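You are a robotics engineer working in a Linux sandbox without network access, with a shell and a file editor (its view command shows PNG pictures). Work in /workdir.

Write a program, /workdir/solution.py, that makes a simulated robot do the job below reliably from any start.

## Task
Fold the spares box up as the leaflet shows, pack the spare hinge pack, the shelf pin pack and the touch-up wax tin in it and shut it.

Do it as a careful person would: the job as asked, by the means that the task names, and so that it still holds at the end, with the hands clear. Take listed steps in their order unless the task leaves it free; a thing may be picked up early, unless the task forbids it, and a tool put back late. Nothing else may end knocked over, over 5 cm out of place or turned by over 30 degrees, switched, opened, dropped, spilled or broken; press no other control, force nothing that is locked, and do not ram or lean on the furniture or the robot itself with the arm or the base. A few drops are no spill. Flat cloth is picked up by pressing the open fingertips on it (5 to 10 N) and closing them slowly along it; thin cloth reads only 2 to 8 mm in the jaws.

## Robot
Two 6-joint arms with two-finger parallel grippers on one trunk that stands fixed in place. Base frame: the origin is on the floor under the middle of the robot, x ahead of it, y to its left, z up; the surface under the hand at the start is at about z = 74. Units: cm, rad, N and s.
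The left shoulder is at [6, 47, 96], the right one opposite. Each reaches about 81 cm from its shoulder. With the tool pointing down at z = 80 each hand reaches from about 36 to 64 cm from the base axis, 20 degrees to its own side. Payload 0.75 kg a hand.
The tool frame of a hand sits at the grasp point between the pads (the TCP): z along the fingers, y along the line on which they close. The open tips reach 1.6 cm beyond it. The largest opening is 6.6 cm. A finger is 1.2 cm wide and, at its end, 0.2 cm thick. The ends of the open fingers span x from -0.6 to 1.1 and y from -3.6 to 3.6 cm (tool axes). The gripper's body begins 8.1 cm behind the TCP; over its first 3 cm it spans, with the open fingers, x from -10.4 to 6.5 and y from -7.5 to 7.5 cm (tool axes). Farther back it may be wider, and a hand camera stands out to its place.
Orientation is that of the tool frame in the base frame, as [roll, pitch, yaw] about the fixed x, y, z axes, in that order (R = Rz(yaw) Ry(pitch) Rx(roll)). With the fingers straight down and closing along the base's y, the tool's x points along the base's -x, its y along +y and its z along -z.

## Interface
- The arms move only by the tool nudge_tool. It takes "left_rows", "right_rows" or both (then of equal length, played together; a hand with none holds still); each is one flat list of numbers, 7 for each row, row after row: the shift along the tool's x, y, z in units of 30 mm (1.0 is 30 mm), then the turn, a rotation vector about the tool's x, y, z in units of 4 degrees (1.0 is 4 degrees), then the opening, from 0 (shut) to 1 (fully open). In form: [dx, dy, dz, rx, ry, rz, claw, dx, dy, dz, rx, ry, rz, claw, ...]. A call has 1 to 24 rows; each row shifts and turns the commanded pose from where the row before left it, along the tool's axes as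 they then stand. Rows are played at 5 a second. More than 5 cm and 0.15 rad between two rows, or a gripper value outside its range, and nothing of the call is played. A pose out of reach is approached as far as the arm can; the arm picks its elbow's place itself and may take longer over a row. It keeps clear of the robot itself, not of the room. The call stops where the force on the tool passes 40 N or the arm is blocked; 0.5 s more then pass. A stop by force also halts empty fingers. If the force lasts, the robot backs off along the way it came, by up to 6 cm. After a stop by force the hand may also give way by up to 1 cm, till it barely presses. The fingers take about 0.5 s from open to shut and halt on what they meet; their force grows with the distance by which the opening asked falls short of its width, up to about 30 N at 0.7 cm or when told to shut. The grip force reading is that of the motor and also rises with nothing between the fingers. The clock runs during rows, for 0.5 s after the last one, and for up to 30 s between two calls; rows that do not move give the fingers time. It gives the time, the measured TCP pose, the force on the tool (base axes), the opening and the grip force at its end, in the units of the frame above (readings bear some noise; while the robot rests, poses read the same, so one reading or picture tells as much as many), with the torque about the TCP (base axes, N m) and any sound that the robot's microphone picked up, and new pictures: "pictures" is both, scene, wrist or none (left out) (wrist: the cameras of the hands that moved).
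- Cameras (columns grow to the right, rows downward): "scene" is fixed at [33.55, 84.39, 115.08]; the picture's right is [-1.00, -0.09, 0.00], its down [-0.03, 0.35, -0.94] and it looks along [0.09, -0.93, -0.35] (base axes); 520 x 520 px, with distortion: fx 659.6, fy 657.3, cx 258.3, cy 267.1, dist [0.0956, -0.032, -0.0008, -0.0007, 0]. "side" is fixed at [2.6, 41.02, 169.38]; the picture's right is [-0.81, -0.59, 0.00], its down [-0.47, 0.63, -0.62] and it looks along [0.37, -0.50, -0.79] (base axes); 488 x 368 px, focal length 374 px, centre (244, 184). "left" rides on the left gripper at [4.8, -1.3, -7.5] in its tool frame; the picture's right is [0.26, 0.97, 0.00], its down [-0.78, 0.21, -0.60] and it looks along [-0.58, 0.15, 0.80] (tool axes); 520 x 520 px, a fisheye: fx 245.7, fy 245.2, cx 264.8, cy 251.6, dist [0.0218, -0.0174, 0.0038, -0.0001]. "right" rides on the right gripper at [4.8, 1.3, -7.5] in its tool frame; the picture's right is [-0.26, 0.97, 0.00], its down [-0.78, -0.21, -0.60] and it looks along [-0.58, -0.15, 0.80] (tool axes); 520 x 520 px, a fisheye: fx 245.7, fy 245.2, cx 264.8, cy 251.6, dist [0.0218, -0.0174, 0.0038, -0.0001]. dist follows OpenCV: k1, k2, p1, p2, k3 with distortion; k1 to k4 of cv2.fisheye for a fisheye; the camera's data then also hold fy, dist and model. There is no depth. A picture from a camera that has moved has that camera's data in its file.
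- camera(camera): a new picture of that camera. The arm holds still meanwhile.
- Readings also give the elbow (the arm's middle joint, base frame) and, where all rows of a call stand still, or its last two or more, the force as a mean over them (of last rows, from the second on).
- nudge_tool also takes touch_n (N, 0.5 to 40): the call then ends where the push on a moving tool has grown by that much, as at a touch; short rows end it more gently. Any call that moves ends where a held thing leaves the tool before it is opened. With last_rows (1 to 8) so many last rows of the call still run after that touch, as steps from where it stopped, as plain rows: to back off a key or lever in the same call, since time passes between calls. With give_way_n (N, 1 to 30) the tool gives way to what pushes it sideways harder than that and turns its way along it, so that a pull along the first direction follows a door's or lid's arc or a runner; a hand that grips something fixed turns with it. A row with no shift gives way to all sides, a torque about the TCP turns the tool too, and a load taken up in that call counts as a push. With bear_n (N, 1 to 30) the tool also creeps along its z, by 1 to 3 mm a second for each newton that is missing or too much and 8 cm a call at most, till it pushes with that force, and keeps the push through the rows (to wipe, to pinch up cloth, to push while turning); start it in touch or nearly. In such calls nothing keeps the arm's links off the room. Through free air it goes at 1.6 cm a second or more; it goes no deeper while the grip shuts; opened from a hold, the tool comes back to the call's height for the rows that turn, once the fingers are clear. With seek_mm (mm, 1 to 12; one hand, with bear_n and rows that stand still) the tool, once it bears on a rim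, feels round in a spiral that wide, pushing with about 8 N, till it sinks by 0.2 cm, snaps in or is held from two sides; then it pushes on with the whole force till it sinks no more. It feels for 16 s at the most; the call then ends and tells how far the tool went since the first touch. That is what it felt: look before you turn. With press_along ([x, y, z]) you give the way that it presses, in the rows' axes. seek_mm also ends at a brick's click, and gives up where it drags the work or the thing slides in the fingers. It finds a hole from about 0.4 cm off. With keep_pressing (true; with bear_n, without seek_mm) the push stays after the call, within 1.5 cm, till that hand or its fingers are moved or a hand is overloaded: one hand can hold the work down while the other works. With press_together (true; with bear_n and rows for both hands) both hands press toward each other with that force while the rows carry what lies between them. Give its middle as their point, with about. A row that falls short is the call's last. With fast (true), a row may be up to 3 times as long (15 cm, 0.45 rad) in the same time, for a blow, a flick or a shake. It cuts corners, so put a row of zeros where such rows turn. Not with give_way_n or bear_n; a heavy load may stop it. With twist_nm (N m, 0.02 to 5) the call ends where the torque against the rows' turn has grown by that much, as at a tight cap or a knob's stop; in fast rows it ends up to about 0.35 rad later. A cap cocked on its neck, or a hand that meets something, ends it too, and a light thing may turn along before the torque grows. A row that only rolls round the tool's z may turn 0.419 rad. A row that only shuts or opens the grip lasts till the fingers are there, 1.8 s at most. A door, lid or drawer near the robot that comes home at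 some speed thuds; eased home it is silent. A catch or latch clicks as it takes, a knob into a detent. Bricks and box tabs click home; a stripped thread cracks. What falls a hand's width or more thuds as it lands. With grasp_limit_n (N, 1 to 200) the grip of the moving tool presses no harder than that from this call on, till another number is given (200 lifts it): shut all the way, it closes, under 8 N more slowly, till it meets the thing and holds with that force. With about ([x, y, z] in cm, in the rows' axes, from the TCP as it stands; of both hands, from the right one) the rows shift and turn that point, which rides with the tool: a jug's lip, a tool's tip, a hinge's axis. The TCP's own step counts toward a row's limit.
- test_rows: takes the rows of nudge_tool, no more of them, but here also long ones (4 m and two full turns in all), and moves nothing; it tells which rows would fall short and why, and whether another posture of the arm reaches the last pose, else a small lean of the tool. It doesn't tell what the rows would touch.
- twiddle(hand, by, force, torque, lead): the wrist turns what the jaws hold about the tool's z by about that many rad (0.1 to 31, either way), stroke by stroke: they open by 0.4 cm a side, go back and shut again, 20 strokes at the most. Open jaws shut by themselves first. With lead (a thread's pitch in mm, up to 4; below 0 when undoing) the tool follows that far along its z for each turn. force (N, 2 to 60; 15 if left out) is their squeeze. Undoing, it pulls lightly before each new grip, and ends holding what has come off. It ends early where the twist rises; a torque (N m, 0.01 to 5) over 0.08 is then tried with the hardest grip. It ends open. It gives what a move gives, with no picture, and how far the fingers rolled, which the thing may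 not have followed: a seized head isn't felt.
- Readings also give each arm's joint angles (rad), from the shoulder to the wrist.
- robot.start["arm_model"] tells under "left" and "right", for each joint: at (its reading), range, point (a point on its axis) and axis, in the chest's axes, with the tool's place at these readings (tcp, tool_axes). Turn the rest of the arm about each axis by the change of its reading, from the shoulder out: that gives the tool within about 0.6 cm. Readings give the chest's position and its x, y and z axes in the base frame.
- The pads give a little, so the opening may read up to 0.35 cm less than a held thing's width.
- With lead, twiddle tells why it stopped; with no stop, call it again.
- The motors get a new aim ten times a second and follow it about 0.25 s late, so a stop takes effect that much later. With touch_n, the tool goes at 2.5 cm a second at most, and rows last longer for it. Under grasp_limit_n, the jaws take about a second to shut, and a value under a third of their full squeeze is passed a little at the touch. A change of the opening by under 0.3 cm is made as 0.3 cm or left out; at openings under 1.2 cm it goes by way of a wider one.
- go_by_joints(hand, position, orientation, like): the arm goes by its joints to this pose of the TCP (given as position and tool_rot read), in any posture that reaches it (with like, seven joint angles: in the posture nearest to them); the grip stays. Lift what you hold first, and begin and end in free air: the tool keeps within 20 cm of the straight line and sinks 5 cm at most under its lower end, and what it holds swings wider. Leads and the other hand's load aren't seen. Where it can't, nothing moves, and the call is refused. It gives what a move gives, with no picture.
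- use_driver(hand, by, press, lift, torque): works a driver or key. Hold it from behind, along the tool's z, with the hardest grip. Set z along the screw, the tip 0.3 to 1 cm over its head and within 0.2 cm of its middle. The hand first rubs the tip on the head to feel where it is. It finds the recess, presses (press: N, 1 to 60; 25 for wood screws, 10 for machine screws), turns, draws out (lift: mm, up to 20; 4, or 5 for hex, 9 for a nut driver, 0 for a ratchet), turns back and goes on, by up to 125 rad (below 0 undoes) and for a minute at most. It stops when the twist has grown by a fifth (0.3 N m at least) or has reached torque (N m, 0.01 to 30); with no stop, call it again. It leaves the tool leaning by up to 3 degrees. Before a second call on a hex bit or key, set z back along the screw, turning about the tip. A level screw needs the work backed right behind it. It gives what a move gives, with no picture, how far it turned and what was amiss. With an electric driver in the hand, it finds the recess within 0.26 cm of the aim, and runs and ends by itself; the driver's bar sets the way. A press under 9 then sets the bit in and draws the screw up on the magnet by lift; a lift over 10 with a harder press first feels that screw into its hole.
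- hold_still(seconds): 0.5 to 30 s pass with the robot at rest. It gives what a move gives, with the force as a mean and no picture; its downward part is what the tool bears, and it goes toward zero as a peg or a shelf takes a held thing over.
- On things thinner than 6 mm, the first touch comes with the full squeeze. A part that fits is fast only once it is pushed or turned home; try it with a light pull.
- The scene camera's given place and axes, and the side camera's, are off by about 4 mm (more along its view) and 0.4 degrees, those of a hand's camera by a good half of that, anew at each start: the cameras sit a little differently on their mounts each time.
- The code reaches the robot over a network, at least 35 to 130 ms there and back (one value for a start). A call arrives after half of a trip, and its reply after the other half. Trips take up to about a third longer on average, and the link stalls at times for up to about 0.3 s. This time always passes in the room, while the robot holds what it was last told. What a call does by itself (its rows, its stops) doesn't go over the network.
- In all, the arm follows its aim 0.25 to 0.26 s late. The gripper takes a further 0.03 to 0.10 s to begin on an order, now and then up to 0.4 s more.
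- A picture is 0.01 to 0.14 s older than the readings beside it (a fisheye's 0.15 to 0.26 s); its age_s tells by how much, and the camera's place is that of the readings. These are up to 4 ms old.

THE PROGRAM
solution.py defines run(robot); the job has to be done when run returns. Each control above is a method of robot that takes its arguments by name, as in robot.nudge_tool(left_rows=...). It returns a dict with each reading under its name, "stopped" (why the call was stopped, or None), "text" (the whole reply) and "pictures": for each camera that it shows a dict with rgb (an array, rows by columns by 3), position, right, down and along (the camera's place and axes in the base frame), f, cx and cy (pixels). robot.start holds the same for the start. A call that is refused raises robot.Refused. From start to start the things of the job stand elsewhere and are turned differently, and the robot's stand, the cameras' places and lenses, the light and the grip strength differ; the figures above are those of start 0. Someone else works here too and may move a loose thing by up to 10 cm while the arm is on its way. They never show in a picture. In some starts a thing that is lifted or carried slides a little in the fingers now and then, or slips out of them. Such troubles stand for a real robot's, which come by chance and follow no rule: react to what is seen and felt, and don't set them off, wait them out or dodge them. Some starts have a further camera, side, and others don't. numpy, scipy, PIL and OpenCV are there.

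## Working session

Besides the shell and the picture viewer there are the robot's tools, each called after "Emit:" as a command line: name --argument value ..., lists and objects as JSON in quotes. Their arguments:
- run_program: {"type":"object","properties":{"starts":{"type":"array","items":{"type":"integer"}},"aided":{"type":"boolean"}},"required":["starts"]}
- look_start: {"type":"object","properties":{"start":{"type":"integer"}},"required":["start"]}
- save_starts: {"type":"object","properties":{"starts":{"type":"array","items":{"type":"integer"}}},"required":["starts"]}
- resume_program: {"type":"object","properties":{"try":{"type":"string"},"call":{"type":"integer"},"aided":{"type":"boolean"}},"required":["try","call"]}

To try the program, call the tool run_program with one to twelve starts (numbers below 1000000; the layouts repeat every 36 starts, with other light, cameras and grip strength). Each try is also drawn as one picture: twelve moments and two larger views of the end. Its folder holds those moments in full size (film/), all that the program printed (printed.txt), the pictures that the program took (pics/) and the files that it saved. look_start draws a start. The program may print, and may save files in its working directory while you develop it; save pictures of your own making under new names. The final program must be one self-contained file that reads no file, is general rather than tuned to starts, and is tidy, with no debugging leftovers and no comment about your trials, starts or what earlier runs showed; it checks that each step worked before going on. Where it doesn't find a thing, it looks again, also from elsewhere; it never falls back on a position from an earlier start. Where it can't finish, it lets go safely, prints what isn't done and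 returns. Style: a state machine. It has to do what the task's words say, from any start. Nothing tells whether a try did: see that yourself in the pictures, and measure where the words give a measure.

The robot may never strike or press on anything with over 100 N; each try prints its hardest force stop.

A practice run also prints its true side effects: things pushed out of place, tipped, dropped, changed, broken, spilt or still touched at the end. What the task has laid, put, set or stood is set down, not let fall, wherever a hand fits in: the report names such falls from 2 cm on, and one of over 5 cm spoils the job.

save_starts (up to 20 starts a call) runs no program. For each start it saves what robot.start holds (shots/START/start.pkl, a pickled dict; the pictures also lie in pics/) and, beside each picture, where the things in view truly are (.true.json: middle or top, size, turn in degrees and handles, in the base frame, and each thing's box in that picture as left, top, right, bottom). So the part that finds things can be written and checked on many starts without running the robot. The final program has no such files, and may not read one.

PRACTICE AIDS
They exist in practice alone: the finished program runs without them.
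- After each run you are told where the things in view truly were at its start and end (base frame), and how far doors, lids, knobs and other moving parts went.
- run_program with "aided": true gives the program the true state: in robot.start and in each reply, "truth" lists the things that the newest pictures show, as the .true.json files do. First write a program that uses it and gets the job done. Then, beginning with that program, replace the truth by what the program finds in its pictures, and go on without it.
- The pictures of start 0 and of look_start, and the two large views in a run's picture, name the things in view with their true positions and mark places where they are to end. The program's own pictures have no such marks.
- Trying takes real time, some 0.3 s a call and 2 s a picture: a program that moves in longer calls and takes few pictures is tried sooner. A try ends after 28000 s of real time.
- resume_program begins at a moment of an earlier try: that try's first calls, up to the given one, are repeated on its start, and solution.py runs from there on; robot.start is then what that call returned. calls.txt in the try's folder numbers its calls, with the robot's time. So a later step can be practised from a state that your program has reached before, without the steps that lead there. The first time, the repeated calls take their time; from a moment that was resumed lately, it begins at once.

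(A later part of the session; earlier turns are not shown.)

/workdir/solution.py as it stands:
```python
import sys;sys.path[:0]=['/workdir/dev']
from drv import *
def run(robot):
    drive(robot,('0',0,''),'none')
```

```bash
cd /workdir; ls; wc -l src/*
```

```text
__pycache__
build.sh
cand_095.py
dev
go.sh
good_085.py
old
pics
runs
shots
solution.py
src
start0
tools
v
   376 src/a_arm.py
   174 src/b_box.py
   366 src/c_sight.py
   184 src/d_room.py
   364 src/e_moves.py
   524 src/f_bench.py
   476 src/g_job.py
  2464 total
```

```bash
cd /workdir; cat src/g_job.py
```

```text
# ---------------------------------------------------------------------------------- the job

SIDES = ["far side", "near side"]
EARS = ["far front ear", "near front ear", "far back ear", "near back ear"]
WINGS = ["far wing", "near wing"]


def reach_berth(box, hand, u, v, camera):
    """Where the hand sets an item down in the box."""
    hand.go(box.hand(u, v, 9, camera, 0, 6), box.hand(u, v, .9, camera, 0, 6))


class Job(Bench):
    """The state machine. Each state checks its own work and gives the next state."""

    def __init__(self, robot):
        super().__init__(robot)
        self.state, self.failed, self.faults = self.survey, None, Counter()

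    @property
    def order(self):
        return [self.survey, self.sides, self.crease_inner_wall, self.ears, self.front_wall, self.back_wall,
                self.lid_flaps, self.pack, self.lift_lid, self.shut, self.tuck, self.check]

    # ------------------------------------------------------------------ taking stock

    def find_blank(self, view):
        """Looks for the flat blank anywhere before the robot, either way round."""
        trials = []
        for flip in (1, -1):
            trial = copy.copy(self.tracker)
            trial.flip, trial.mean, trial.spread = flip, self.tracker.mean.copy(), self.tracker.spread.copy()
            trial.mean[PLACE] = 40, -5 * flip, 0
            trial.forget(PLACE, [9, 9, 30])
            trial.forget(JITTER, [.06] * 3 + [.002] * 3)
            trial.mean = trial.search(view, 26, 48)
            trials.append((trial.fit(view, trial.mean.copy(), (25, 20, 14, 9, 6, 4)), flip))
        fit, flip = max(trials, key=lambda trial: trial[0].quality)
        if fit.quality > .65:
            self.tracker.flip = flip
            self.tracker.adopt_fit(view, fit)
        return fit.quality > .65

    def map_room(self, views):
        """Finds the table, the leaflet and the items in the pictures from high up."""
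        for view in views:
            self.tracker.place_camera(view)
        box = self.box
        self.edge = find_table_edge(views, box)
        grid = np.array([(x, y, TABLE) for x in range(15, 70) for y in range(-70, 71)])
        self.bare = cKDTree(grid[table_evidence(views, box, grid) < 0])
        self.solids = [PLATFORM, find_leaflet([views[1], views[6]], box)]
        if self.solids[1] is None:
            raise Fault("can't find the leaflet")
        for item in self.items:
            item.error = np.inf
            for view in views:
                item.spot(view)

    def calibrate(self, end):
        """Learns a hand's errors from pictures of the blank in several postures, and from a touch."""
        hand, box, options = self.hand(end), self.box, []
        self.park(self.other(hand))
        for distance in (19, 28, 37):
            if len(options) < 12:
                options += [pose for v in (6 + 14 * end, 6 + 2 * end)
                            for pose, _ in self.vantages(hand, box.at(0, v), distance, (0, 40))]
        joints, chosen = np.array([hand.solve(pose) for pose in options]), [0]
        while len(chosen) < 5:
            chosen.append(np.linalg.norm(joints[:, None] - joints[chosen], axis=2).min(1).argmax())
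        for view in self.tour(hand, [options[k] for k in sorted(chosen, key=lambda k: joints[k, 5])], 5):
            self.tracker.see(view, 13)
        above, height = self.touch_spot(hand, (0, end))
        self.travel(hand, above)
        hand.go(raised(above, height + 1.1), rest=0)
        hand.go(raised(above, height - .8), step=.3, rest=2)
        self.tracker.touch(hand, TABLE + height)
        hand.go(above, rest=0)

    def touch_spot(self, hand, camera):
        """A pose over flat card or bare table near the hand's place of work, and the height under it."""
        box, usual = self.box, np.array([38, 10.5 * np.sign(hand.shoulder[1]), TABLE])
        ring = np.array([(r * cos(a), r * sin(a), 0) for r in (1, 2.5) for a in range(0, 360, 45)])
        options = []
        for spot in usual + np.array([(x, y, 0) for x in range(-10, 9, 2) for y in range(-16, 17, 2)]):
            card = SHAPE.label(box.local(spot + ring)) >= 0
            pose = box.hand(*box.local(spot)[:2], 6, camera)
            if ((card.all() or not card.any()) and self.edge.gap(spot + ring)[0] > 1
                    and all(item.solid().gap(spot + ring)[0] > 5 for item in self.loose)
                    and np.linalg.norm((spot - hand.shoulder)[:2]) < 54
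                    and self.clearance(hand, [pose, raised(pose, 0)]) > 1):
                options.append((np.linalg.norm(spot - usual) - 8 * card[0], pose, CARD * card[0]))
        return min(options, key=lambda option: option[0])[1:]

    def survey(self):
        views, found = [], False
        for hand in self.rig.hands:
            hand.anchor()
        for hand in self.rig.hands:
            for view in self.sweep_table(hand):
                views.append(view)
                if found:
                    self.tracker.see(view, 13)
                else:
                    found = self.find_blank(view)
        if not found:
            raise Fault("can't find the blank")
        self.map_room(views)
        for end in (1, -1):
            self.calibrate(end)
        self.map_room(views)
        for item in self.items:
            if item.centre is None:
                self.locate(item)
        return self.sides

    # ------------------------------------------------------------------ folding

    def prising(self, name, dip=2.4, top=52):
        end = 1 if PANELS[name].parent == "lid" else -1
        camera = (0, end) if name in SIDES + WINGS else (-1, 0)
        return Act(prise, self.hand(end), name, camera, 4 * (name in SIDES), dip, top)

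    def strip(self, hand):
        """Lays down card that has come up with a fingertip, and pins it while that hand lifts."""
        end = 1 if hand is self.hand(-1) else -1
        u, v, _ = self.box.local(hand.aim.p)
        pin = Act(press, self.other(hand), end, v + end * (12 - abs(u) / 3), 30, 18, -.4 * u)
        hand.go(raised(hand.aim, .4), step=.8)
        self.holders.add(hand)
        self.tracker.loosen(1.5, {})
        with self.holding(pin):
            hand.shift(8 * Z, step=.6)
            self.holders.remove(hand)

    def prise_up(self, name, enough, *then):
        """Prises a panel up till it stays this high, then makes room for the acts that follow."""
        dips, dip = itertools.cycle((3.1, 2.4, 3.6, 1.9)), 2.4
        for attempt in range(9):
            before = self.box[name]
            if before > enough:
                self.arrange(*then)
                return
            top = 32 if before < 6 and name.startswith("far") else 52
            act = self.prising(name, dip, top)
            if not attempt or self.slack([act], self.box)[0] < -.8:
                self.arrange(act, then=then)
            self.perform(act)
            self.tracker.expect(name, before + .3 * top, 10)
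            if PANELS[name].parent == "lid":
                self.tracker.loosen(0, {"back wall": 4, "lid": 2})
            if not self.tracker.see(self.picture(act.hand), 13):
                self.strip(act.hand)
            if not self.knows([name]):
                self.look(act.hand, name, here=False)
            if self.box[name] < before + 4:
                dip = next(dips)
        raise Fault(f"the {name} won't come off the table")

    def fold_to(self, name, least, aim, top, act_for, jostled=()):
        """Overfolds a panel, further each time, till it comes to rest at `least` degrees or more."""
        for _ in range(4):
            act = act_for(top)
            self.perform(act)
            self.tracker.expect(name, aim - 4, 13)
            for other, angle, doubt in jostled:
                self.tracker.expect(other, angle, doubt)
            self.look(act.hand, name)
            if self.box[name] >= least:
                return
            top = min(top + min((aim - self.box[name]) / 2, 10), 168)
        raise Fault(f"the {name} won't stay up")

    def side_acts(self, name, top=152):
        return Act(press, self.hand(1), 1, 4, 25), Act(fold_over, self.hand(-1), name, (0, 1), -4, 12, top, 20)

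    def sides(self):
        while todo := [name for name in SIDES if self.box[name] < 82]:
            name = min(todo, key=lambda side: self.plan([self.prising(side), *self.side_acts(side)]).cost)
            hold, push = self.side_acts(name)
            self.prise_up(name, 23, hold, push)
            ears = [(ear, -30, 12) for ear in EARS if PANELS[ear].parent == name]
            with self.holding(hold):
                self.fold_to(name, 82, 92, 150, lambda top: self.side_acts(name, top)[1], ears)
        return self.crease_inner_wall

    def crease_inner_wall(self):
        """Gives the inner wall its first crease while there is still room for the hand."""
        self.prise_up("inner wall", 17)
        return self.ears

    def ears(self):
        for name in EARS:
            u, end = np.sign(PANELS[name].crease[:2]).astype(int)
            side, hand = PANELS[name].parent, self.hand(end)
            if self.tracker.doubt(name) > 4:
                self.look(hand, name, here=False)
            if self.box[name] < 70:
                def sweep(top):
                    return Act(sweep_ear, hand, name, 21 if u > 0 else 12, top)

                hold = Act(clamp, self.other(hand), -end, u, *((6, 25) if end < 0 else (-1.5, 15)))
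                self.arrange(hold, sweep(150))
                with self.holding(hold):
                    self.tracker.expect(side, 90, 2)
                    self.tracker.loosen(0, {ear: 6 for ear in EARS if PANELS[ear].parent == side})
                    self.look(hand, name, here=False)
                    self.fold_to(name, 70, 85, 150, sweep)
                self.tracker.loosen(.3, {side: 3})
        return self.front_wall

    def front_wall(self):
        hand = self.hand(-1)
        hold = Act(press, self.hand(1), 1, 3.5, 35)
        lift, crack, roll = (Act(move, hand) for move in (lift_front_wall, break_wall_top, roll_wall_over))

        def expect(angles, doubts):
            for expectation in zip(WALL, angles, doubts):
                self.tracker.expect(*expectation)

        def cracked():
            return self.box["wall top"] + self.box["inner wall"] > 60

        self.arrange(hold, lift, crack, roll)
        with self.holding(hold):
            if self.box["front wall"] < 15:
                self.perform(lift)
                expect((37, 4, min(self.box["inner wall"], 38)), (8, 1, 6))
                self.look(hand, "front wall")
            if self.box["front wall"] < 75:
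                for act in (crack, Act(break_wall_top, hand, 5.05)):
                    if not cracked():
                        expect((22, 58, 22) if self.perform(act) else (42, 18, 22), (6, 1, 12))
                        self.look(hand, "front wall", "inner wall")
                if not cracked():
                    raise Fault("the wall's top crease hasn't given")
                self.rig.clicks = 0
                if not .5 < self.perform(roll) < DOUBLED:
                    expect((55, 58, 50), (18, 3, 20))
                    raise Fault("the inner wall hasn't come down")
                expect((90, 80, 100), (4, 2, 2))
            for ear in EARS[:2]:
                self.tracker.expect(ear, 90, 1)
            for height, lean in ((3, 14), (2, 16), (3.5, 18), (1.2, 12), (2, -8)):
                if self.rig.clicks >= 2:
                    break
                self.perform(Act(lock_wall, hand, height, lean))
        self.look(hand, "front wall")
        if self.rig.clicks < 1 or abs(self.box["front wall"] - 90) > 8:
            raise Fault("the tabs haven't gone into their slots")
        return self.back_wall

    def back_wall(self):
        """Stands the back wall up, with the flap for a handle."""
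        hand = self.hand(1)
        hold, up = Act(press, self.hand(-1), -1, -2, 25), Act(raise_back_wall, hand)
        self.prise_up("flap", 10, hold, up)
        with self.holding(hold):
            self.perform(up)
            for expectation in (("back wall", 1, 3), ("lid", 2, 3), ("flap", 30, 10)):
                self.tracker.expect(*expectation)
            self.look(hand, "lid", "flap")
        return self.lid_flaps

    def lid_flaps(self):
        hand, hold = self.hand(1), Act(press, self.hand(-1), -1, 16.2, 30)
        for name, camera, lean, dwell, least, aim, first in (
                *((wing, (0, -1), 12, 15, 90, 96, 149) for wing in WINGS), ("flap", (-1, 0), 0, 0, 58, 68, 128)):
            def push(top):
                return Act(fold_over, hand, name, camera, 0, lean, top, dwell)

            if self.box[name] < least:
                self.prise_up(name, 23, hold, push(first))
                with self.holding(hold):
                    self.tracker.expect("back wall", 0, 1)
                    self.tracker.expect("lid", 0, 1)
                    self.fold_to(name, least, aim, first, push)
                self.tracker.loosen(.2, {"back wall": 2, "lid": 2})
        return self.pack

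    # ------------------------------------------------------------------ packing and shutting

    def stow(self, item):
        """Sets an item down in its berth, and gives the hand that did."""
        self.locate(item)
        hand = self.nearest(item)
        if self.grasps(item, hand)[0].R[2, 2] > -.999:
            self.put_aside(item)
            self.locate(item)
        berth = Act(reach_berth, hand, *item.berth, (0, -1 if hand is self.hand(-1) else 1))
        self.arrange(berth)
        self.look(hand, here=False)
        with self.in_hand(item, hand):
            goal = berth.poses(self.box)[-1]
            self.carry(item, hand, goal._replace(p=hand.aim.p[2] * Z + goal.p * (1, 1, 0) + CARD * Z, w=0))
        return hand

    def in_box(self, item, view):
        """Whether this picture, or else a closer look, shows the item in the box."""
        if not self.sight(item, view, .3):
            self.locate(item)
        return (np.abs(self.box.local(item.points())) < (9.7, 8.6, 5.2)).all()

    def pack(self):
        for item in self.items:
            if item not in self.packed:
                hand = self.stow(item)
                self.tracker.loosen(1, {})
                view, due = self.look(hand, here=False), self.packed | {item}
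                self.packed = {thing for thing in due if self.in_box(thing, view)}
                if missing := due - self.packed:
                    raise Fault(f"the {missing.pop().name} isn't in the box")
        return self.lift_lid

    def lift_lid(self):
        """Gives the lid its crease, which also leaves its end off the table."""
        hand = self.hand(1)
        hold, lift = Act(press, self.hand(-1), -1, 11.6, 28), Act(crease_lid, hand)
        for _ in range(3):
            if lid_section(self.box)[2] > 7.5 and self.box["lid"] > 7:
                return self.shut
            self.arrange(hold, lift)
            with self.holding(hold):
                self.tracker.expect("back wall", 0, 1)
                self.perform(lift)
            self.tracker.expect("back wall", 3, 3)
            self.tracker.expect("lid", 18, 8)
            self.look(hand, "lid", here=False)
        raise Fault("the lid won't come off the table")

    def shut(self):
        """Brings the lid most of the way over, with the box held down by its front wall."""
        front, back = self.hand(-1), self.hand(1)
        braces = [Act(press, front, -1, -8.75, 42, 12, 0, 5.5)] * (lid_gap(self.box) > 55)
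        over = Act(bring_lid_over, back, 45)
        self.arrange(*braces, over, Act(tuck_reach, front))
        for brace in braces:
            self.perform(brace)
            self.holders.add(front)
        self.perform(over)
        self.holders = {back}
        if braces:
            back.wait(15)
            front.bear(0 * Z)
            front.go(*(self.box.hand(0, v, z, (0, 1), 42) for v, z in ((-9.5, 7), (-15, 9))), step=1.)
        for name in EARS[2:]:
            self.tracker.expect(name, 90, 1)
        return self.tuck

    def tuck(self):
        """With the lid nearly down, pushes the flap inside the front wall and presses the lid home."""
        front, back = self.hand(-1), self.hand(1)
        held, asked = self.box, 45
        for attempt in range(3):
            back.play([astride_fold(held, gap) for gap in span(asked, 27, 2.5)], rest=3)
            self.look_at_lid(27, (self.box["flap"], 12), "flap")
            box, gap, flap = self.box, lid_gap(self.box), self.box["flap"]
            if gap > 35:
                raise Fault("the lid hasn't come down")
            self.travel(front, raised(box.hand(0, -17, 0, (0, 1), 45), 11))
            front.go(on_flap(box, gap, flap - 22, 3.1), step=1.)
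            front.load = box.way(0, 6 + 2 * attempt)
            front.play([on_flap(box, np.interp(angle, (flap, 108), (gap, gap - 2)), angle, 3.1)
                        for angle in span(flap - 22, 108, 7)], rest=2)
            gaps, asked = span(gap, 10, 1.6), 10 - max(0, gap - 27)
            self.rig.play({back: [astride_fold(held, g + asked - 10) for g in gaps],
                           front: [on_flap(box, min(g, gap - 2), 108, np.interp(g, (10, 17), (1.6, 3.1)))
                                   for g in gaps]}, rest=2)
            front.relax()
            front.shift(box.way(0, -7, 2.5), step=.8)
            if self.flap_is_in():
                break
        else:
            raise Fault("the flap won't go in")
        back.play([astride_fold(held, gap) for gap in span(asked, asked - 8, 2)])
        self.tracker.expect("lid", 92 - self.box["back wall"], 3)
        self.travel(front, Act(press_home, front).poses(self.box)[0])
        press_home(self.box, front)
        back.shift(box.way(0, .8, 1), step=.5, rest=0)
        back.shift(9 * Z, step=1., rest=0)
        self.holders.clear()
        return self.check

    def look_at_lid(self, gap, flap, *names):
        """Measures the lid, which should be about `gap` degrees from shut on an upright back wall."""
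        self.tracker.loosen(.6, {})
        for expectation in (("back wall", 89, 2), ("lid", 91 - gap, 6), ("flap", *flap)):
            self.tracker.expect(*expectation)
        self.look(self.hand(-1), "lid", *names, here=False)

    def flap_is_in(self):
        """Looks at the lid's height, then from right above for a flap before the front wall."""
        front = self.hand(-1)
        self.look_at_lid(10, (75, 28))
        self.tracker.expect("flap", 75, 28)
        self.travel(front, peering(self.box.at(0, -8, 27), self.box.at(0, -4, 5), self.box.way(0, 1)))
        self.look(front)
        edge = self.box.local(self.box.folded(np.array([[0, 34.65, CARD / 2]])))[0]
        if lid_gap(self.box) > 15 or self.tracker.doubt("flap") < UNSURE and edge[1] < -9.3:
            return False
        self.tracker.expect("flap", 90, 3)
        return True

    def check(self):
        """Makes sure that the lid stays level with the hands off it."""
        front = self.hand(-1)
        for attempt in range(3):
            self.tracker.expect("back wall", 88, 2)
            self.tracker.expect("lid", 90, 10)
            self.tracker.loosen(.7, {})
            front.wait(10)
            self.look(front, "lid", here=False)
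            if not 2 < lid_gap(self.box) < 12 or attempt == 2:
                break
            self.perform(Act(press_home, front, .4 * (attempt + 1)))
        if lid_gap(self.box) > 5:
            raise Fault("the lid hasn't stayed shut")
        for hand in self.rig.hands:
            self.park(hand)

    # ------------------------------------------------------------------ running

    def recover(self):
        """Frees the hands and finds the box again, then takes the work up where it failed."""
        self.holders.clear()
        for hand in sorted(self.rig.hands, key=lambda hand: hand.load[2], reverse=True):
            self.free(hand)
        if self.faults[self.failed] > 5 or self.faults.total() > 20:
            return self.give_up
        if self.failed in (self.tuck, self.check):
            for expectation in zip(COVER, (55, 35, 70), (15, 18, 20)):
                self.tracker.expect(*expectation)
        if self.failed != self.survey:
            doubts = {name: 3 for name in CREASES if self.tracker.doubt(name) < SURE}
            if self.failed == self.front_wall:
                doubts.update(dict.fromkeys(WALL[::2], 15))
            self.tracker.loosen(1, doubts)
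            self.find_box_again()
            for name in CREASES:
                if self.tracker.doubt(name) > 8:
                    with suppress(Fault):
                        self.look(self.hand(1 if PANELS[name].crease[1] > 0 else -1), name, here=False)
        return self.lift_lid if self.failed in (self.shut, self.tuck, self.check) else self.failed

    def find_box_again(self):
        """Looks for the box where it was, else all over the table."""
        with suppress(Fault):
            self.look(self.hand(1), here=False)
            return
        if not any(self.tracker.see(view, 26) for hand in self.rig.hands for view in self.sweep_table(hand)):
            raise Fault("can't find the box")

    def give_up(self):
        names = [state.__name__.replace("_", " ") for state in self.order[self.order.index(self.failed):]]
        print("Not done:", ", ".join(names))
        for hand in self.rig.hands:
            with suppress(Fault):
                self.park(hand)

    def step(self):
        try:
            self.state = self.state()
        except (Fault, ValueError) as fault:
            print(f"{self.state.__name__}: {fault}")
            if self.state != self.recover:
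                self.failed = self.state
            self.faults[self.failed] += 1
            self.state = self.recover


def run(robot):
    job = Job(robot)
    while job.state:
        job.step()
```

```bash
cd /workdir; grep -n "def " src/e_moves.py | head -50; sed -n '/^def lift_front_wall/,/^def raise_back_wall/p' src/e_moves.py; cat go.sh
```

```text
10:def raised(pose, height):
15:def drawn_back(pose, by):
19:def press(box, hand, end, v, lean, force=18., u=0., z=CARD):
29:def clamp(box, hand, end, u, v, lean):
31:    def at(height, w):
41:def let_go(hand):
49:def waypoints(box, place):
54:def drag(box, hand, place, end, v, lean):
66:def slide(box, hand, place, u, v, camera, lean):
76:def prise(box, hand, name, camera, along, dip, top):
110:def fold_over(box, hand, name, camera, along, lean, top, dwell):
115:    def at(angle, clear=0.):
137:def sweep_ear(box, hand, name, lean, top):
141:    def at(angle):
159:def wall_section(box):
166:def lift_front_wall(box, hand):
170:    def at(angle, w, clear=0.):
183:def break_wall_top(box, hand, radius=4.8):
201:def roll_wall_over(box, hand):
210:    def lead(angle):
236:def lock_wall(box, hand, height, roll):
248:def lid_section(box):
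254:def on_flap_faces(cut, radius, angle, slope, w=0., out=2.2):
259:def take_flap(box, hand, slope):
261:    def at(w, out):
271:def raise_back_wall(box, hand):
284:def crease_lid(box, hand):
289:    def at(angle, w=0., out=2.2):
298:def stand_lid_up(box, hand):
304:    def at(angle):
314:def astride_fold(box, gap):
327:def lid_gap(box):
332:def bring_lid_over(box, hand, gap):
340:def on_flap(box, gap, flap, radius):
348:def press_home(box, hand, deeper=0.):
350:    def at(z):
362:def tuck_reach(box, hand):
def lift_front_wall(box, hand):
    """Takes the raised inner wall by its faces and swings the front wall up by it."""
    cut, arc, _ = wall_section(box)

    def at(angle, w, clear=0.):
        slope = np.interp(angle, (0, 75), (50, 100))
        return cut.hand(arc(6, angle) + (3.1 + clear) * cut.way(slope), slope - 90, w)

    hand.go(at(0, OPEN, 6))
    hand.go(at(0, OPEN), step=.8, rest=0)
    hand.go(at(0, 0), rest=4, grasp_limit_n=200)
    hand.play([at(angle, 0) for angle in span(0, 75, 4)])
    hand.wait(2)
    hand.play([at(angle, 0) for angle in span(75, 40, 5)], rest=0)
    hand.go(at(40, 5), at(40, 5, 4), step=1., rest=0)


def break_wall_top(box, hand, radius=4.8):
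    """Grips the wall just past its stiff top crease and rolls the wrist; tells whether the crease gave."""
    cut, arc, (x, z) = wall_section(box)
    slowly = dict(step=.7, angle=4, rest=0, grasp_limit_n=200)
    hand.go(cut.hand(cut.at(x + .1, z + 2), -20, 5))
    hand.go(*(cut.hand(arc(radius, a), roll, w) for a, roll, w in
              ((43, -20, 4), (44, -20, 2), (48, -20, 0), (48, -19, 0))), **slowly)
    hand.go(cut.hand(arc(max(radius, 4.9), 36), 0), cut.hand(arc(5, 25), 20), **slowly)
    hand.load = -3 * Z
    hand.go(cut.hand(arc(5.1, 17), 35), cut.hand(arc(5.1, 15), 48), **slowly)
    hand.wait(8)
    given = np.linalg.norm(hand.aim.p - hand.pose.p) < 2
    hand.relax()
    hand.go(cut.hand(arc(5.3, 26), 15), cut.hand(arc(5.5, 28), 15, 5), **slowly)
    hand.go(cut.hand(cut.at(7.2, 2.2), 0, OPEN, 1), cut.hand(cut.at(7.2, 10), 0, OPEN, 1), step=1., rest=0)
    return given


def roll_wall_over(box, hand):
    """Leads the front wall up with the outer finger and the inner wall down with the inner one.

    The inner wall's end has to scrape over the floor, so a weak grip is helped by jiggling.
    Gives the thickness to which the walls were squeezed.
    """
    cut, arc, _ = wall_section(box)
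    slowly = dict(step=.7, angle=4, rest=0, grasp_limit_n=200)

    def lead(angle):
        return cut.hand(arc(4.7, angle) + CARD / 2 * cut.way(angle - 90),
                        np.interp(angle, (30, 85), (-25, -40)), OPEN, 1)

    first = max(25, box["front wall"] - 15)
    if first == 25:
        hand.go(cut.hand(cut.at(7.2, 10), 0, OPEN, 1))
        hand.go(cut.hand(cut.at(7.2, 2.2), 0, OPEN, 1), cut.hand(cut.at(6, 1.8), -25, OPEN, 1), **slowly)
    else:
        hand.go(drawn_back(lead(first), 8))
    hand.go(*map(lead, np.linspace(first, 88, 5)), **slowly)
    for x, z, roll, w, less, load in ((.2, 4.8, -40, 4.2, 0, 0), (.14, 4.8, -20, 3.8, 0, 0),
                                      (.14, 4.6, 0, 3.4, .1, 2), (.2, 2.5, 0, 3, 0, 2), (.2, .75, 0, 3, 0, 0),
                                      (.14, .75, 0, 2.4, .3, 0), (.14, .75, 0, 1, 1, 0)):
        hand.load = -load * Z
        hand.go(cut.hand(cut.at(x, z), roll, w, 1)._replace(w=w - less), **slowly)
    hand.grip(0, rest=3)
    for _ in range(8):
        if hand.width > 1:
            hand.go(raised(hand.aim, 1.7), hand.aim, step=.3, rest=2)
    thickness = hand.width
    hand.grip(2.5 if thickness < DOUBLED else OPEN, rest=2)
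    hand.shift(8 * Z, step=1., rest=0)
    return thickness


def lock_wall(box, hand, height, roll):
    """Squeezes the doubled wall and rocks it, so that its tabs click into their slots."""
    cut = Section(box, "front wall", (-1, 0))
    hand.go(cut.hand(cut.at(-.35, 9), 0, 5))
    hand.go(cut.hand(cut.at(-.35, height), 0, 5), step=1., rest=0)
    hand.play([hand.aim._replace(w=w) for w in (3, 2, 1.3, .7, 0)], rest=3, grasp_limit_n=200)
    hand.go(cut.hand(hand.aim.p, roll), angle=2, rest=2)
    hand.go(cut.hand(hand.aim.p, 0), angle=2)
    hand.grip(3)
    hand.shift(7 * Z, step=1.2, rest=0)


def lid_section(box):
    """The back wall's crease, and where the lid ends as a radius and an angle about it."""
    _, v, z = box.local(box.folded(np.array([[0, 30.2, CARD / 2]])))[0] - (0, 8.65, CARD / 2)
    return Section(box, "back wall", (-1, 0)), np.hypot(v, z), np.degrees(np.arctan2(z, v))


def on_flap_faces(cut, radius, angle, slope, w=0., out=2.2):
    """The jaws across the flap, which leaves the lid's end (at a radius and angle) at a slope."""
    return cut.hand(cut.at(0, CARD / 2) + radius * cut.way(angle) + out * cut.way(slope), slope - 90, w)


def take_flap(box, hand, slope):
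    """Grips the flap by its faces. It ends in touch."""
    def at(w, out):
        return on_flap_faces(*lid_section(box), slope, w, out)

    hand.go(at(OPEN, 9))
    hand.go(at(OPEN, 3.1), step=.8)
    hand.go(at(1.5, 3.1), rest=3, grasp_limit_n=200)
    hand.go(at(1.5, 2.2), step=.4)
    hand.grip(0, rest=3)


def raise_back_wall(box, hand):
#!/bin/bash
# go.sh RUN CALL UNTIL [state to begin with]
cat > /workdir/solution.py <<F
import sys;sys.path[:0]=['/workdir/dev']
from drv import *
def run(robot):
    drive(robot,('$1',${2:-0},'$4'),'$3')
F
```

```bash
cd /workdir; sed -n '/^class Hand/,/^class Rig/p' src/a_arm.py
```

```text
class Hand(Arm):
    """An arm on the rig, with the simple motions that the steps are made of."""

    def __init__(self, rig, name):
        super().__init__(name, rig.robot.start)
        self.rig = rig

    def anchor(self):
        """Sends the hand to where it is, short of full stretch, after which its commanded pose is known."""
        pose, reading = self.reported, self.rig.reading
        wrist = pose.p - self.hand * pose.R[:, 2] - self.shoulder
        pull = max(0, np.linalg.norm(wrist) - REACH - .5) * unit(wrist)
        self.rig.call("go_by_joints", hand=self.name, position=(reading[self.name + "_position"] - pull).tolist(),
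                      orientation=reading[self.name + "_tool_rot"], like=reading[self.name + "_joint angles"])
        self.command, self.aim = pose._replace(p=pose.p - pull), self.pose._replace(w=self.aim.w)

    def play(self, path, **options):
        self.rig.play({self: path}, **options)

    def go(self, *poses, step=2.5, angle=6., **options):
        self.play(glide(self.aim, poses, step, angle), **options)

    def shift(self, by, **options):
        self.go(self.aim._replace(p=self.aim.p + by), **options)

    def grip(self, width, **options):
        self.play([self.aim._replace(w=width)], **options)

    def bear(self, force):
        """Makes the hand exert this force where it is."""
        self.load = force
        self.play([self.aim] * 3, rest=0)

    def relax(self):
        self.load = self.trim = np.zeros(3)

    def settle(self, ways, within=.12, least=-.8):
        """Trims the aim till the hand is where it is meant to be, along the given ways."""
        ways = np.atleast_2d(ways)
        for _ in range(3):
            lag = np.clip(ways @ (self.aim.p - self.pose.p), least, .8)
            if np.linalg.norm(lag) < within:
                return
            self.trim = self.trim + lag @ ways
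            self.play([self.aim])

    def wait(self, seconds):
        if seconds:
            self.rig.call("hold_still", seconds=seconds)


class Ghost(Hand):
    """Stands in for a hand to find out through which poses a move would take it."""

    def __init__(self, hand):
        self.shoulder, self.easing = hand.shoulder, hand.easing
        self.poses, self.pushes = [], []    # the latter lie as far beyond as it takes to exert the load
        self.aim, self.load, self.width, self.squeeze = None, np.zeros(3), 5., 10.

    @property
    def pose(self):
        return self.aim

    def play(self, path, **options):
        self.poses += path
        self.pushes += [pose._replace(p=pose.p + self.load / 8) for pose in path]
        self.aim = path[-1]

    def go(self, *poses, **options):
        self.play(list(poses))

    def settle(self, ways, within=0, least=0):
        pass

    def wait(self, seconds):
        pass


class Rig:
```

```bash
cd /workdir; cat tools/rolls.py | head -60; ls runs | tail -30; sed -n 1,200p src/f_bench.py
```

```text
"python3 tools/rolls.py RUN... : the steps of rolling the wall over"
import sys;sys.path[:0]=['/workdir/dev']
from drv import *
for d in sorted(sum((glob.glob('/workdir/runs/'+a+'*') for a in sys.argv[1:]),[])):
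    if not os.path.exists(d+'/log.pkl'): continue
    L=pickle.load(open(d+'/log.pkl','rb'));txt=open(d+'/trace.txt').read();n0=int(re.search(r'#(\d+)',txt)[1])
    for m in list(re.finditer(r'#(\d+) roll_wall_over (.)',txt))[:1]:
        a,h=int(m[1]),{'l':'left','r':'right'}[m[2]]
        f=lambda e:'/'.join('%.0f'%e['T'][n]['now'] for n in WALL[1:])
        ks=[k for k in range(a-n0,min(a-n0+25,len(L))) if 'arms' in L[k] and L[k]['arms'][h]['load'][2]<-1.5]
        if not ks: continue
        k=ks[0];out=[]
        for e in L[k+1:k+7]:
            A=e['arms'][h]
            out.append(f(e)+' z%.1f w%.1f %.0fN'%(A['pose'].p[2]-TABLE,e['r'][h+'_grip_width'],e['r'][h+'_grip_force']))
        print(d[14:].replace('_start','/'),' | '.join(out))
098_start100
098_start101
098_start102
098_start103
098_start104
098_start105
098_start106
098_start107
098_start96
098_start97
098_start98
098_start99
099_start106
100_start106
101_start106
102_start106
103_start106
104_start54
105_start108
105_start109
105_start110
105_start111
105_start112
105_start113
105_start114
105_start115
105_start116
105_start117
105_start118
105_start119


# ---------------------------------------------------------------------------------- the bench

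EYE = np.array([4.8, 0, -9.1])      # about where a hand's camera is, in tool axes from the tips
CRAMPED = 26.                       # this near its shoulder, an arm is too stiff for work on the table
SLIDE = 2.2                         # how far an item may slide down in the fingers and still be held
HOME = np.array([38., -4, 0])       # where the box is within easy reach of both hands
WALL, COVER = ("front wall", "wall top", "inner wall"), ("back wall", "lid", "flap")
WALL_GRIPS = {"front wall": (0, -8.33, ((-1, 0), (1, 0))),
              "near side": (-9.65, 0, ((0, 1), (0, -1))), "far side": (9.65, 0, ((0, 1), (0, -1)))}


class Act:
    """A move with the hand that is to make it."""

    def __init__(self, move, hand, *details):
        self.move, self.hand, self.details = move, hand, details

    def creases(self):
        """The creases that the move works."""
        if self.move in (lift_front_wall, break_wall_top, roll_wall_over, lock_wall):
            return WALL[::2]
        if self.move in (raise_back_wall, crease_lid, bring_lid_over):
            return COVER
        return [detail for detail in self.details if isinstance(detail, str)]

    def rehearse(self, box):
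        ghost = Ghost(self.hand)
        self.move(box, ghost, *self.details)
        return ghost

    def poses(self, box):
        return self.rehearse(box).poses


Plan = namedtuple("Plan", "cost carrier in_the_way")


def sample(poses):
    return poses[::max(1, len(poses) // 14)] + poses[-1:]


def leeway(hand, poses, shifts=STILL):
    """How much nearer to its platform the robot would let the hand come at these poses."""
    return PLATFORM.gap(hand_points([hand.reckoned(pose) for pose in poses]), shifts) - 1.1


def peering(eye, target, camera):
    """The open hand with its camera at `eye`, pointing at the target."""
    R = axes(np.subtract(target, eye), camera)
    return Pose(eye - R @ EYE, R, OPEN)


class Bench:
    """What is on the table, and how to get about, look at things and find room to work."""

    def __init__(self, robot):
        self.rig = Rig(robot)
        self.tracker = Tracker(self.rig.hands)
        self.items = items()
        self.solids, self.edge, self.bare = [PLATFORM], None, None
        self.views = {}         # each hand's newest picture
        self.holders = set()    # the hands that are holding the box
        self.packed = set()

    @property
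    def box(self):
        return self.tracker.box

    @property
    def loose(self):
        return [item for item in self.items if item.centre is not None and item not in self.packed]

    def hand(self, end):
        """The hand on the side of the front wall (-1) or of the lid (1)."""
        return self.rig.hands[0 if end * self.tracker.flip > 0 else 1]

    def other(self, hand):
        return self.rig.hands[hand is self.rig.hands[0]]

    # ------------------------------------------------------------------ getting about

    def relief(self, without=None):
        """A function that gives the height of the highest thing near each of some points."""
        points = np.vstack([box.cloud() for box in self.tracker.likely_boxes()]
                           + [item.points() for item in self.items if item.centre is not None and item is not without])
        heights = np.full((200, 200), TABLE, np.float32)

        def cells(at):
            return tuple(np.clip(np.rint(at[:, :2] + (50, 100)), 0, 199).astype(int).T)

        np.maximum.at(heights, cells(points), points[:, 2])
        heights = cv2.dilate(heights, cv2.getStructuringElement(cv2.MORPH_ELLIPSE, (7, 7)))
        return lambda at: heights[cells(at)]

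    def clearance(self, hand, poses, cargo=NOTHING):
        """By how much a hand at these poses keeps off the furniture and the other hand."""
        other, points = self.other(hand), hand_points(poses, cargo)
        elbow, wrist = other.forward(other.angles + other.offset)[2][2:4]
        body = np.vstack([hand_points([other.pose]), np.linspace(elbow, wrist, 10)])
        return min(cKDTree(body).query(points)[0].min() - 3, leeway(hand, poses)[0],
                   *(solid.gap(points)[0] - .8 for solid in self.solids))

    def route(self, hand, goal, item=None, cargo=NOTHING):
        """A path through free air to above the goal, as low as the things on the table allow."""
        start, relief, headroom = hand.aim, self.relief(item), 1.2 + SLIDE * bool(item)
        ways = [[start, goal]]
        for x, z in ((34, 0), (28, 0), (34, 90), (28, 98)):
            stops = [pose._replace(p=np.array([x, pose.p[1], max(z, start.p[2], goal.p[2])]))
                     for pose in (start, goal)]
            ways += [[start, stops[0], stops[1], goal],
                     [start, stops[0], stops[0]._replace(R=goal.R), goal],
                     [start, stops[1]._replace(R=start.R), stops[1], goal]]
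        best = min(-.7, self.clearance(hand, [start], cargo) - .5), None
        for stops in ways:
            try:
                path = [start] + [pose for a, b in zip(stops, stops[1:]) for pose in hand.sweep(a, b)]
            except Fault:
                continue
            clouds = [hand_points([pose], cargo) for pose in path]
            heights = maximum_filter1d([pose.p[2] + (relief(cloud) + headroom - cloud[:, 2]).max()
                                        for pose, cloud in zip(path, clouds)], 3)
            path = [raised(pose, max(height, pose.p[2]) - TABLE) for pose, height in zip(path, heights)]
            if all(hand.inverse(pose) is not None for pose in path):
                clear = self.clearance(hand, path[1:], cargo)
                best = max(best, (clear, path), key=lambda way: way[0])
                if clear > 0:
                    break
        if best[1] is None:
            raise Fault(f"no free way for the {hand.name} hand to {np.round(goal.p)}")
        return best[1]

    def travel(self, hand, goal):
        if strides(hand.aim, goal, .3, 1) > 1 or hand.aim.w != goal.w:
            hand.play(self.route(hand, goal) + [goal], rest=0)

    def park(self, hand):
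        if hand not in self.holders:
            side = np.sign(hand.shoulder[1])
            self.travel(hand, Pose(np.array([30, 40 * side, 96]), axes(-Z, -X), OPEN))

    def free(self, hand):
        """Lets go of the card and draws the hand back into free air."""
        hand.relax()
        points = hand_points([hand.pose])
        with suppress(Fault):
            if (points[:, 2] - self.relief()(points)).min() < 2 or hand.width > .1 and hand.squeeze > 3:
                hand.grip(min(OPEN, hand.width + 2 * (hand.width > .1)), rest=3)
                hand.shift(7 * unit(Z - hand.aim.R[:, 2]), step=1.)
        with suppress(Fault):
            hand.anchor()

    # ------------------------------------------------------------------ looking

    def picture(self, hand):
        aim = hand.aim
        hand.play([aim], rest=2)
        if strides(hand.pose, aim, .8, 3) > 1:
            hand.anchor()
            hand.go(aim, rest=3)
        picture = self.rig.robot.camera(camera=hand.name)["pictures"][hand.name]
        self.views[hand] = View(hand, picture, hand in self.views and self.views[hand].tones)
        return self.views[hand]

    def vantages(self, hand, target, distance, tilts):
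        """Poses in free air from which the hand's camera sees the target, each with its joints' way there."""
        box, relief, now = self.box, self.relief(), hand.angles + hand.offset
        for tilt in tilts:
            for bearing in range(0, 360, 60) if tilt else [0]:
                eye = target + distance * box.way(sin(tilt) * sin(bearing), sin(tilt) * cos(bearing), cos(tilt))
                for camera in ((-1, 0), (0, 1), (0, -1), (1, 0)):
                    pose = peering(eye, target, box.way(*camera))
                    q, points = hand.inverse(pose), hand_points([pose])
                    if (q is not None and q[4] > .4 and abs(q[5]) < 2.6 and self.clearance(hand, [pose]) > 1
                            and (points[:, 2] - relief(points)).min() > 1.5):
                        yield pose, np.abs(q - now).sum()

    def tour(self, hand, ranked, count):
        """Takes pictures from the first few of these poses that differ well from each other."""
        been = []
        for pose in ranked:
            if len(been) < count and all(strides(pose, old, 8, 50) > 1 for old in been):
                try:
                    path = self.route(hand, pose)
                except Fault:
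                    continue
                been.append(pose)
                hand.play(path + [pose], rest=0)
                yield self.picture(hand)

    def knows(self, names):
        return all(self.tracker.doubt(name) < SURE for name in names)

    def look(self, hand, *names, here=True):
        """Finds the box's place and the angles of these creases, from elsewhere if need be; gives the picture."""
        if here and self.tracker.see(self.picture(hand)) and self.knows(names):
            return self.views[hand]
        box = self.box
        rim = box.rim()[0][np.isin(SHAPE.panel, [0, *map(NAMES.index, names)])]
```

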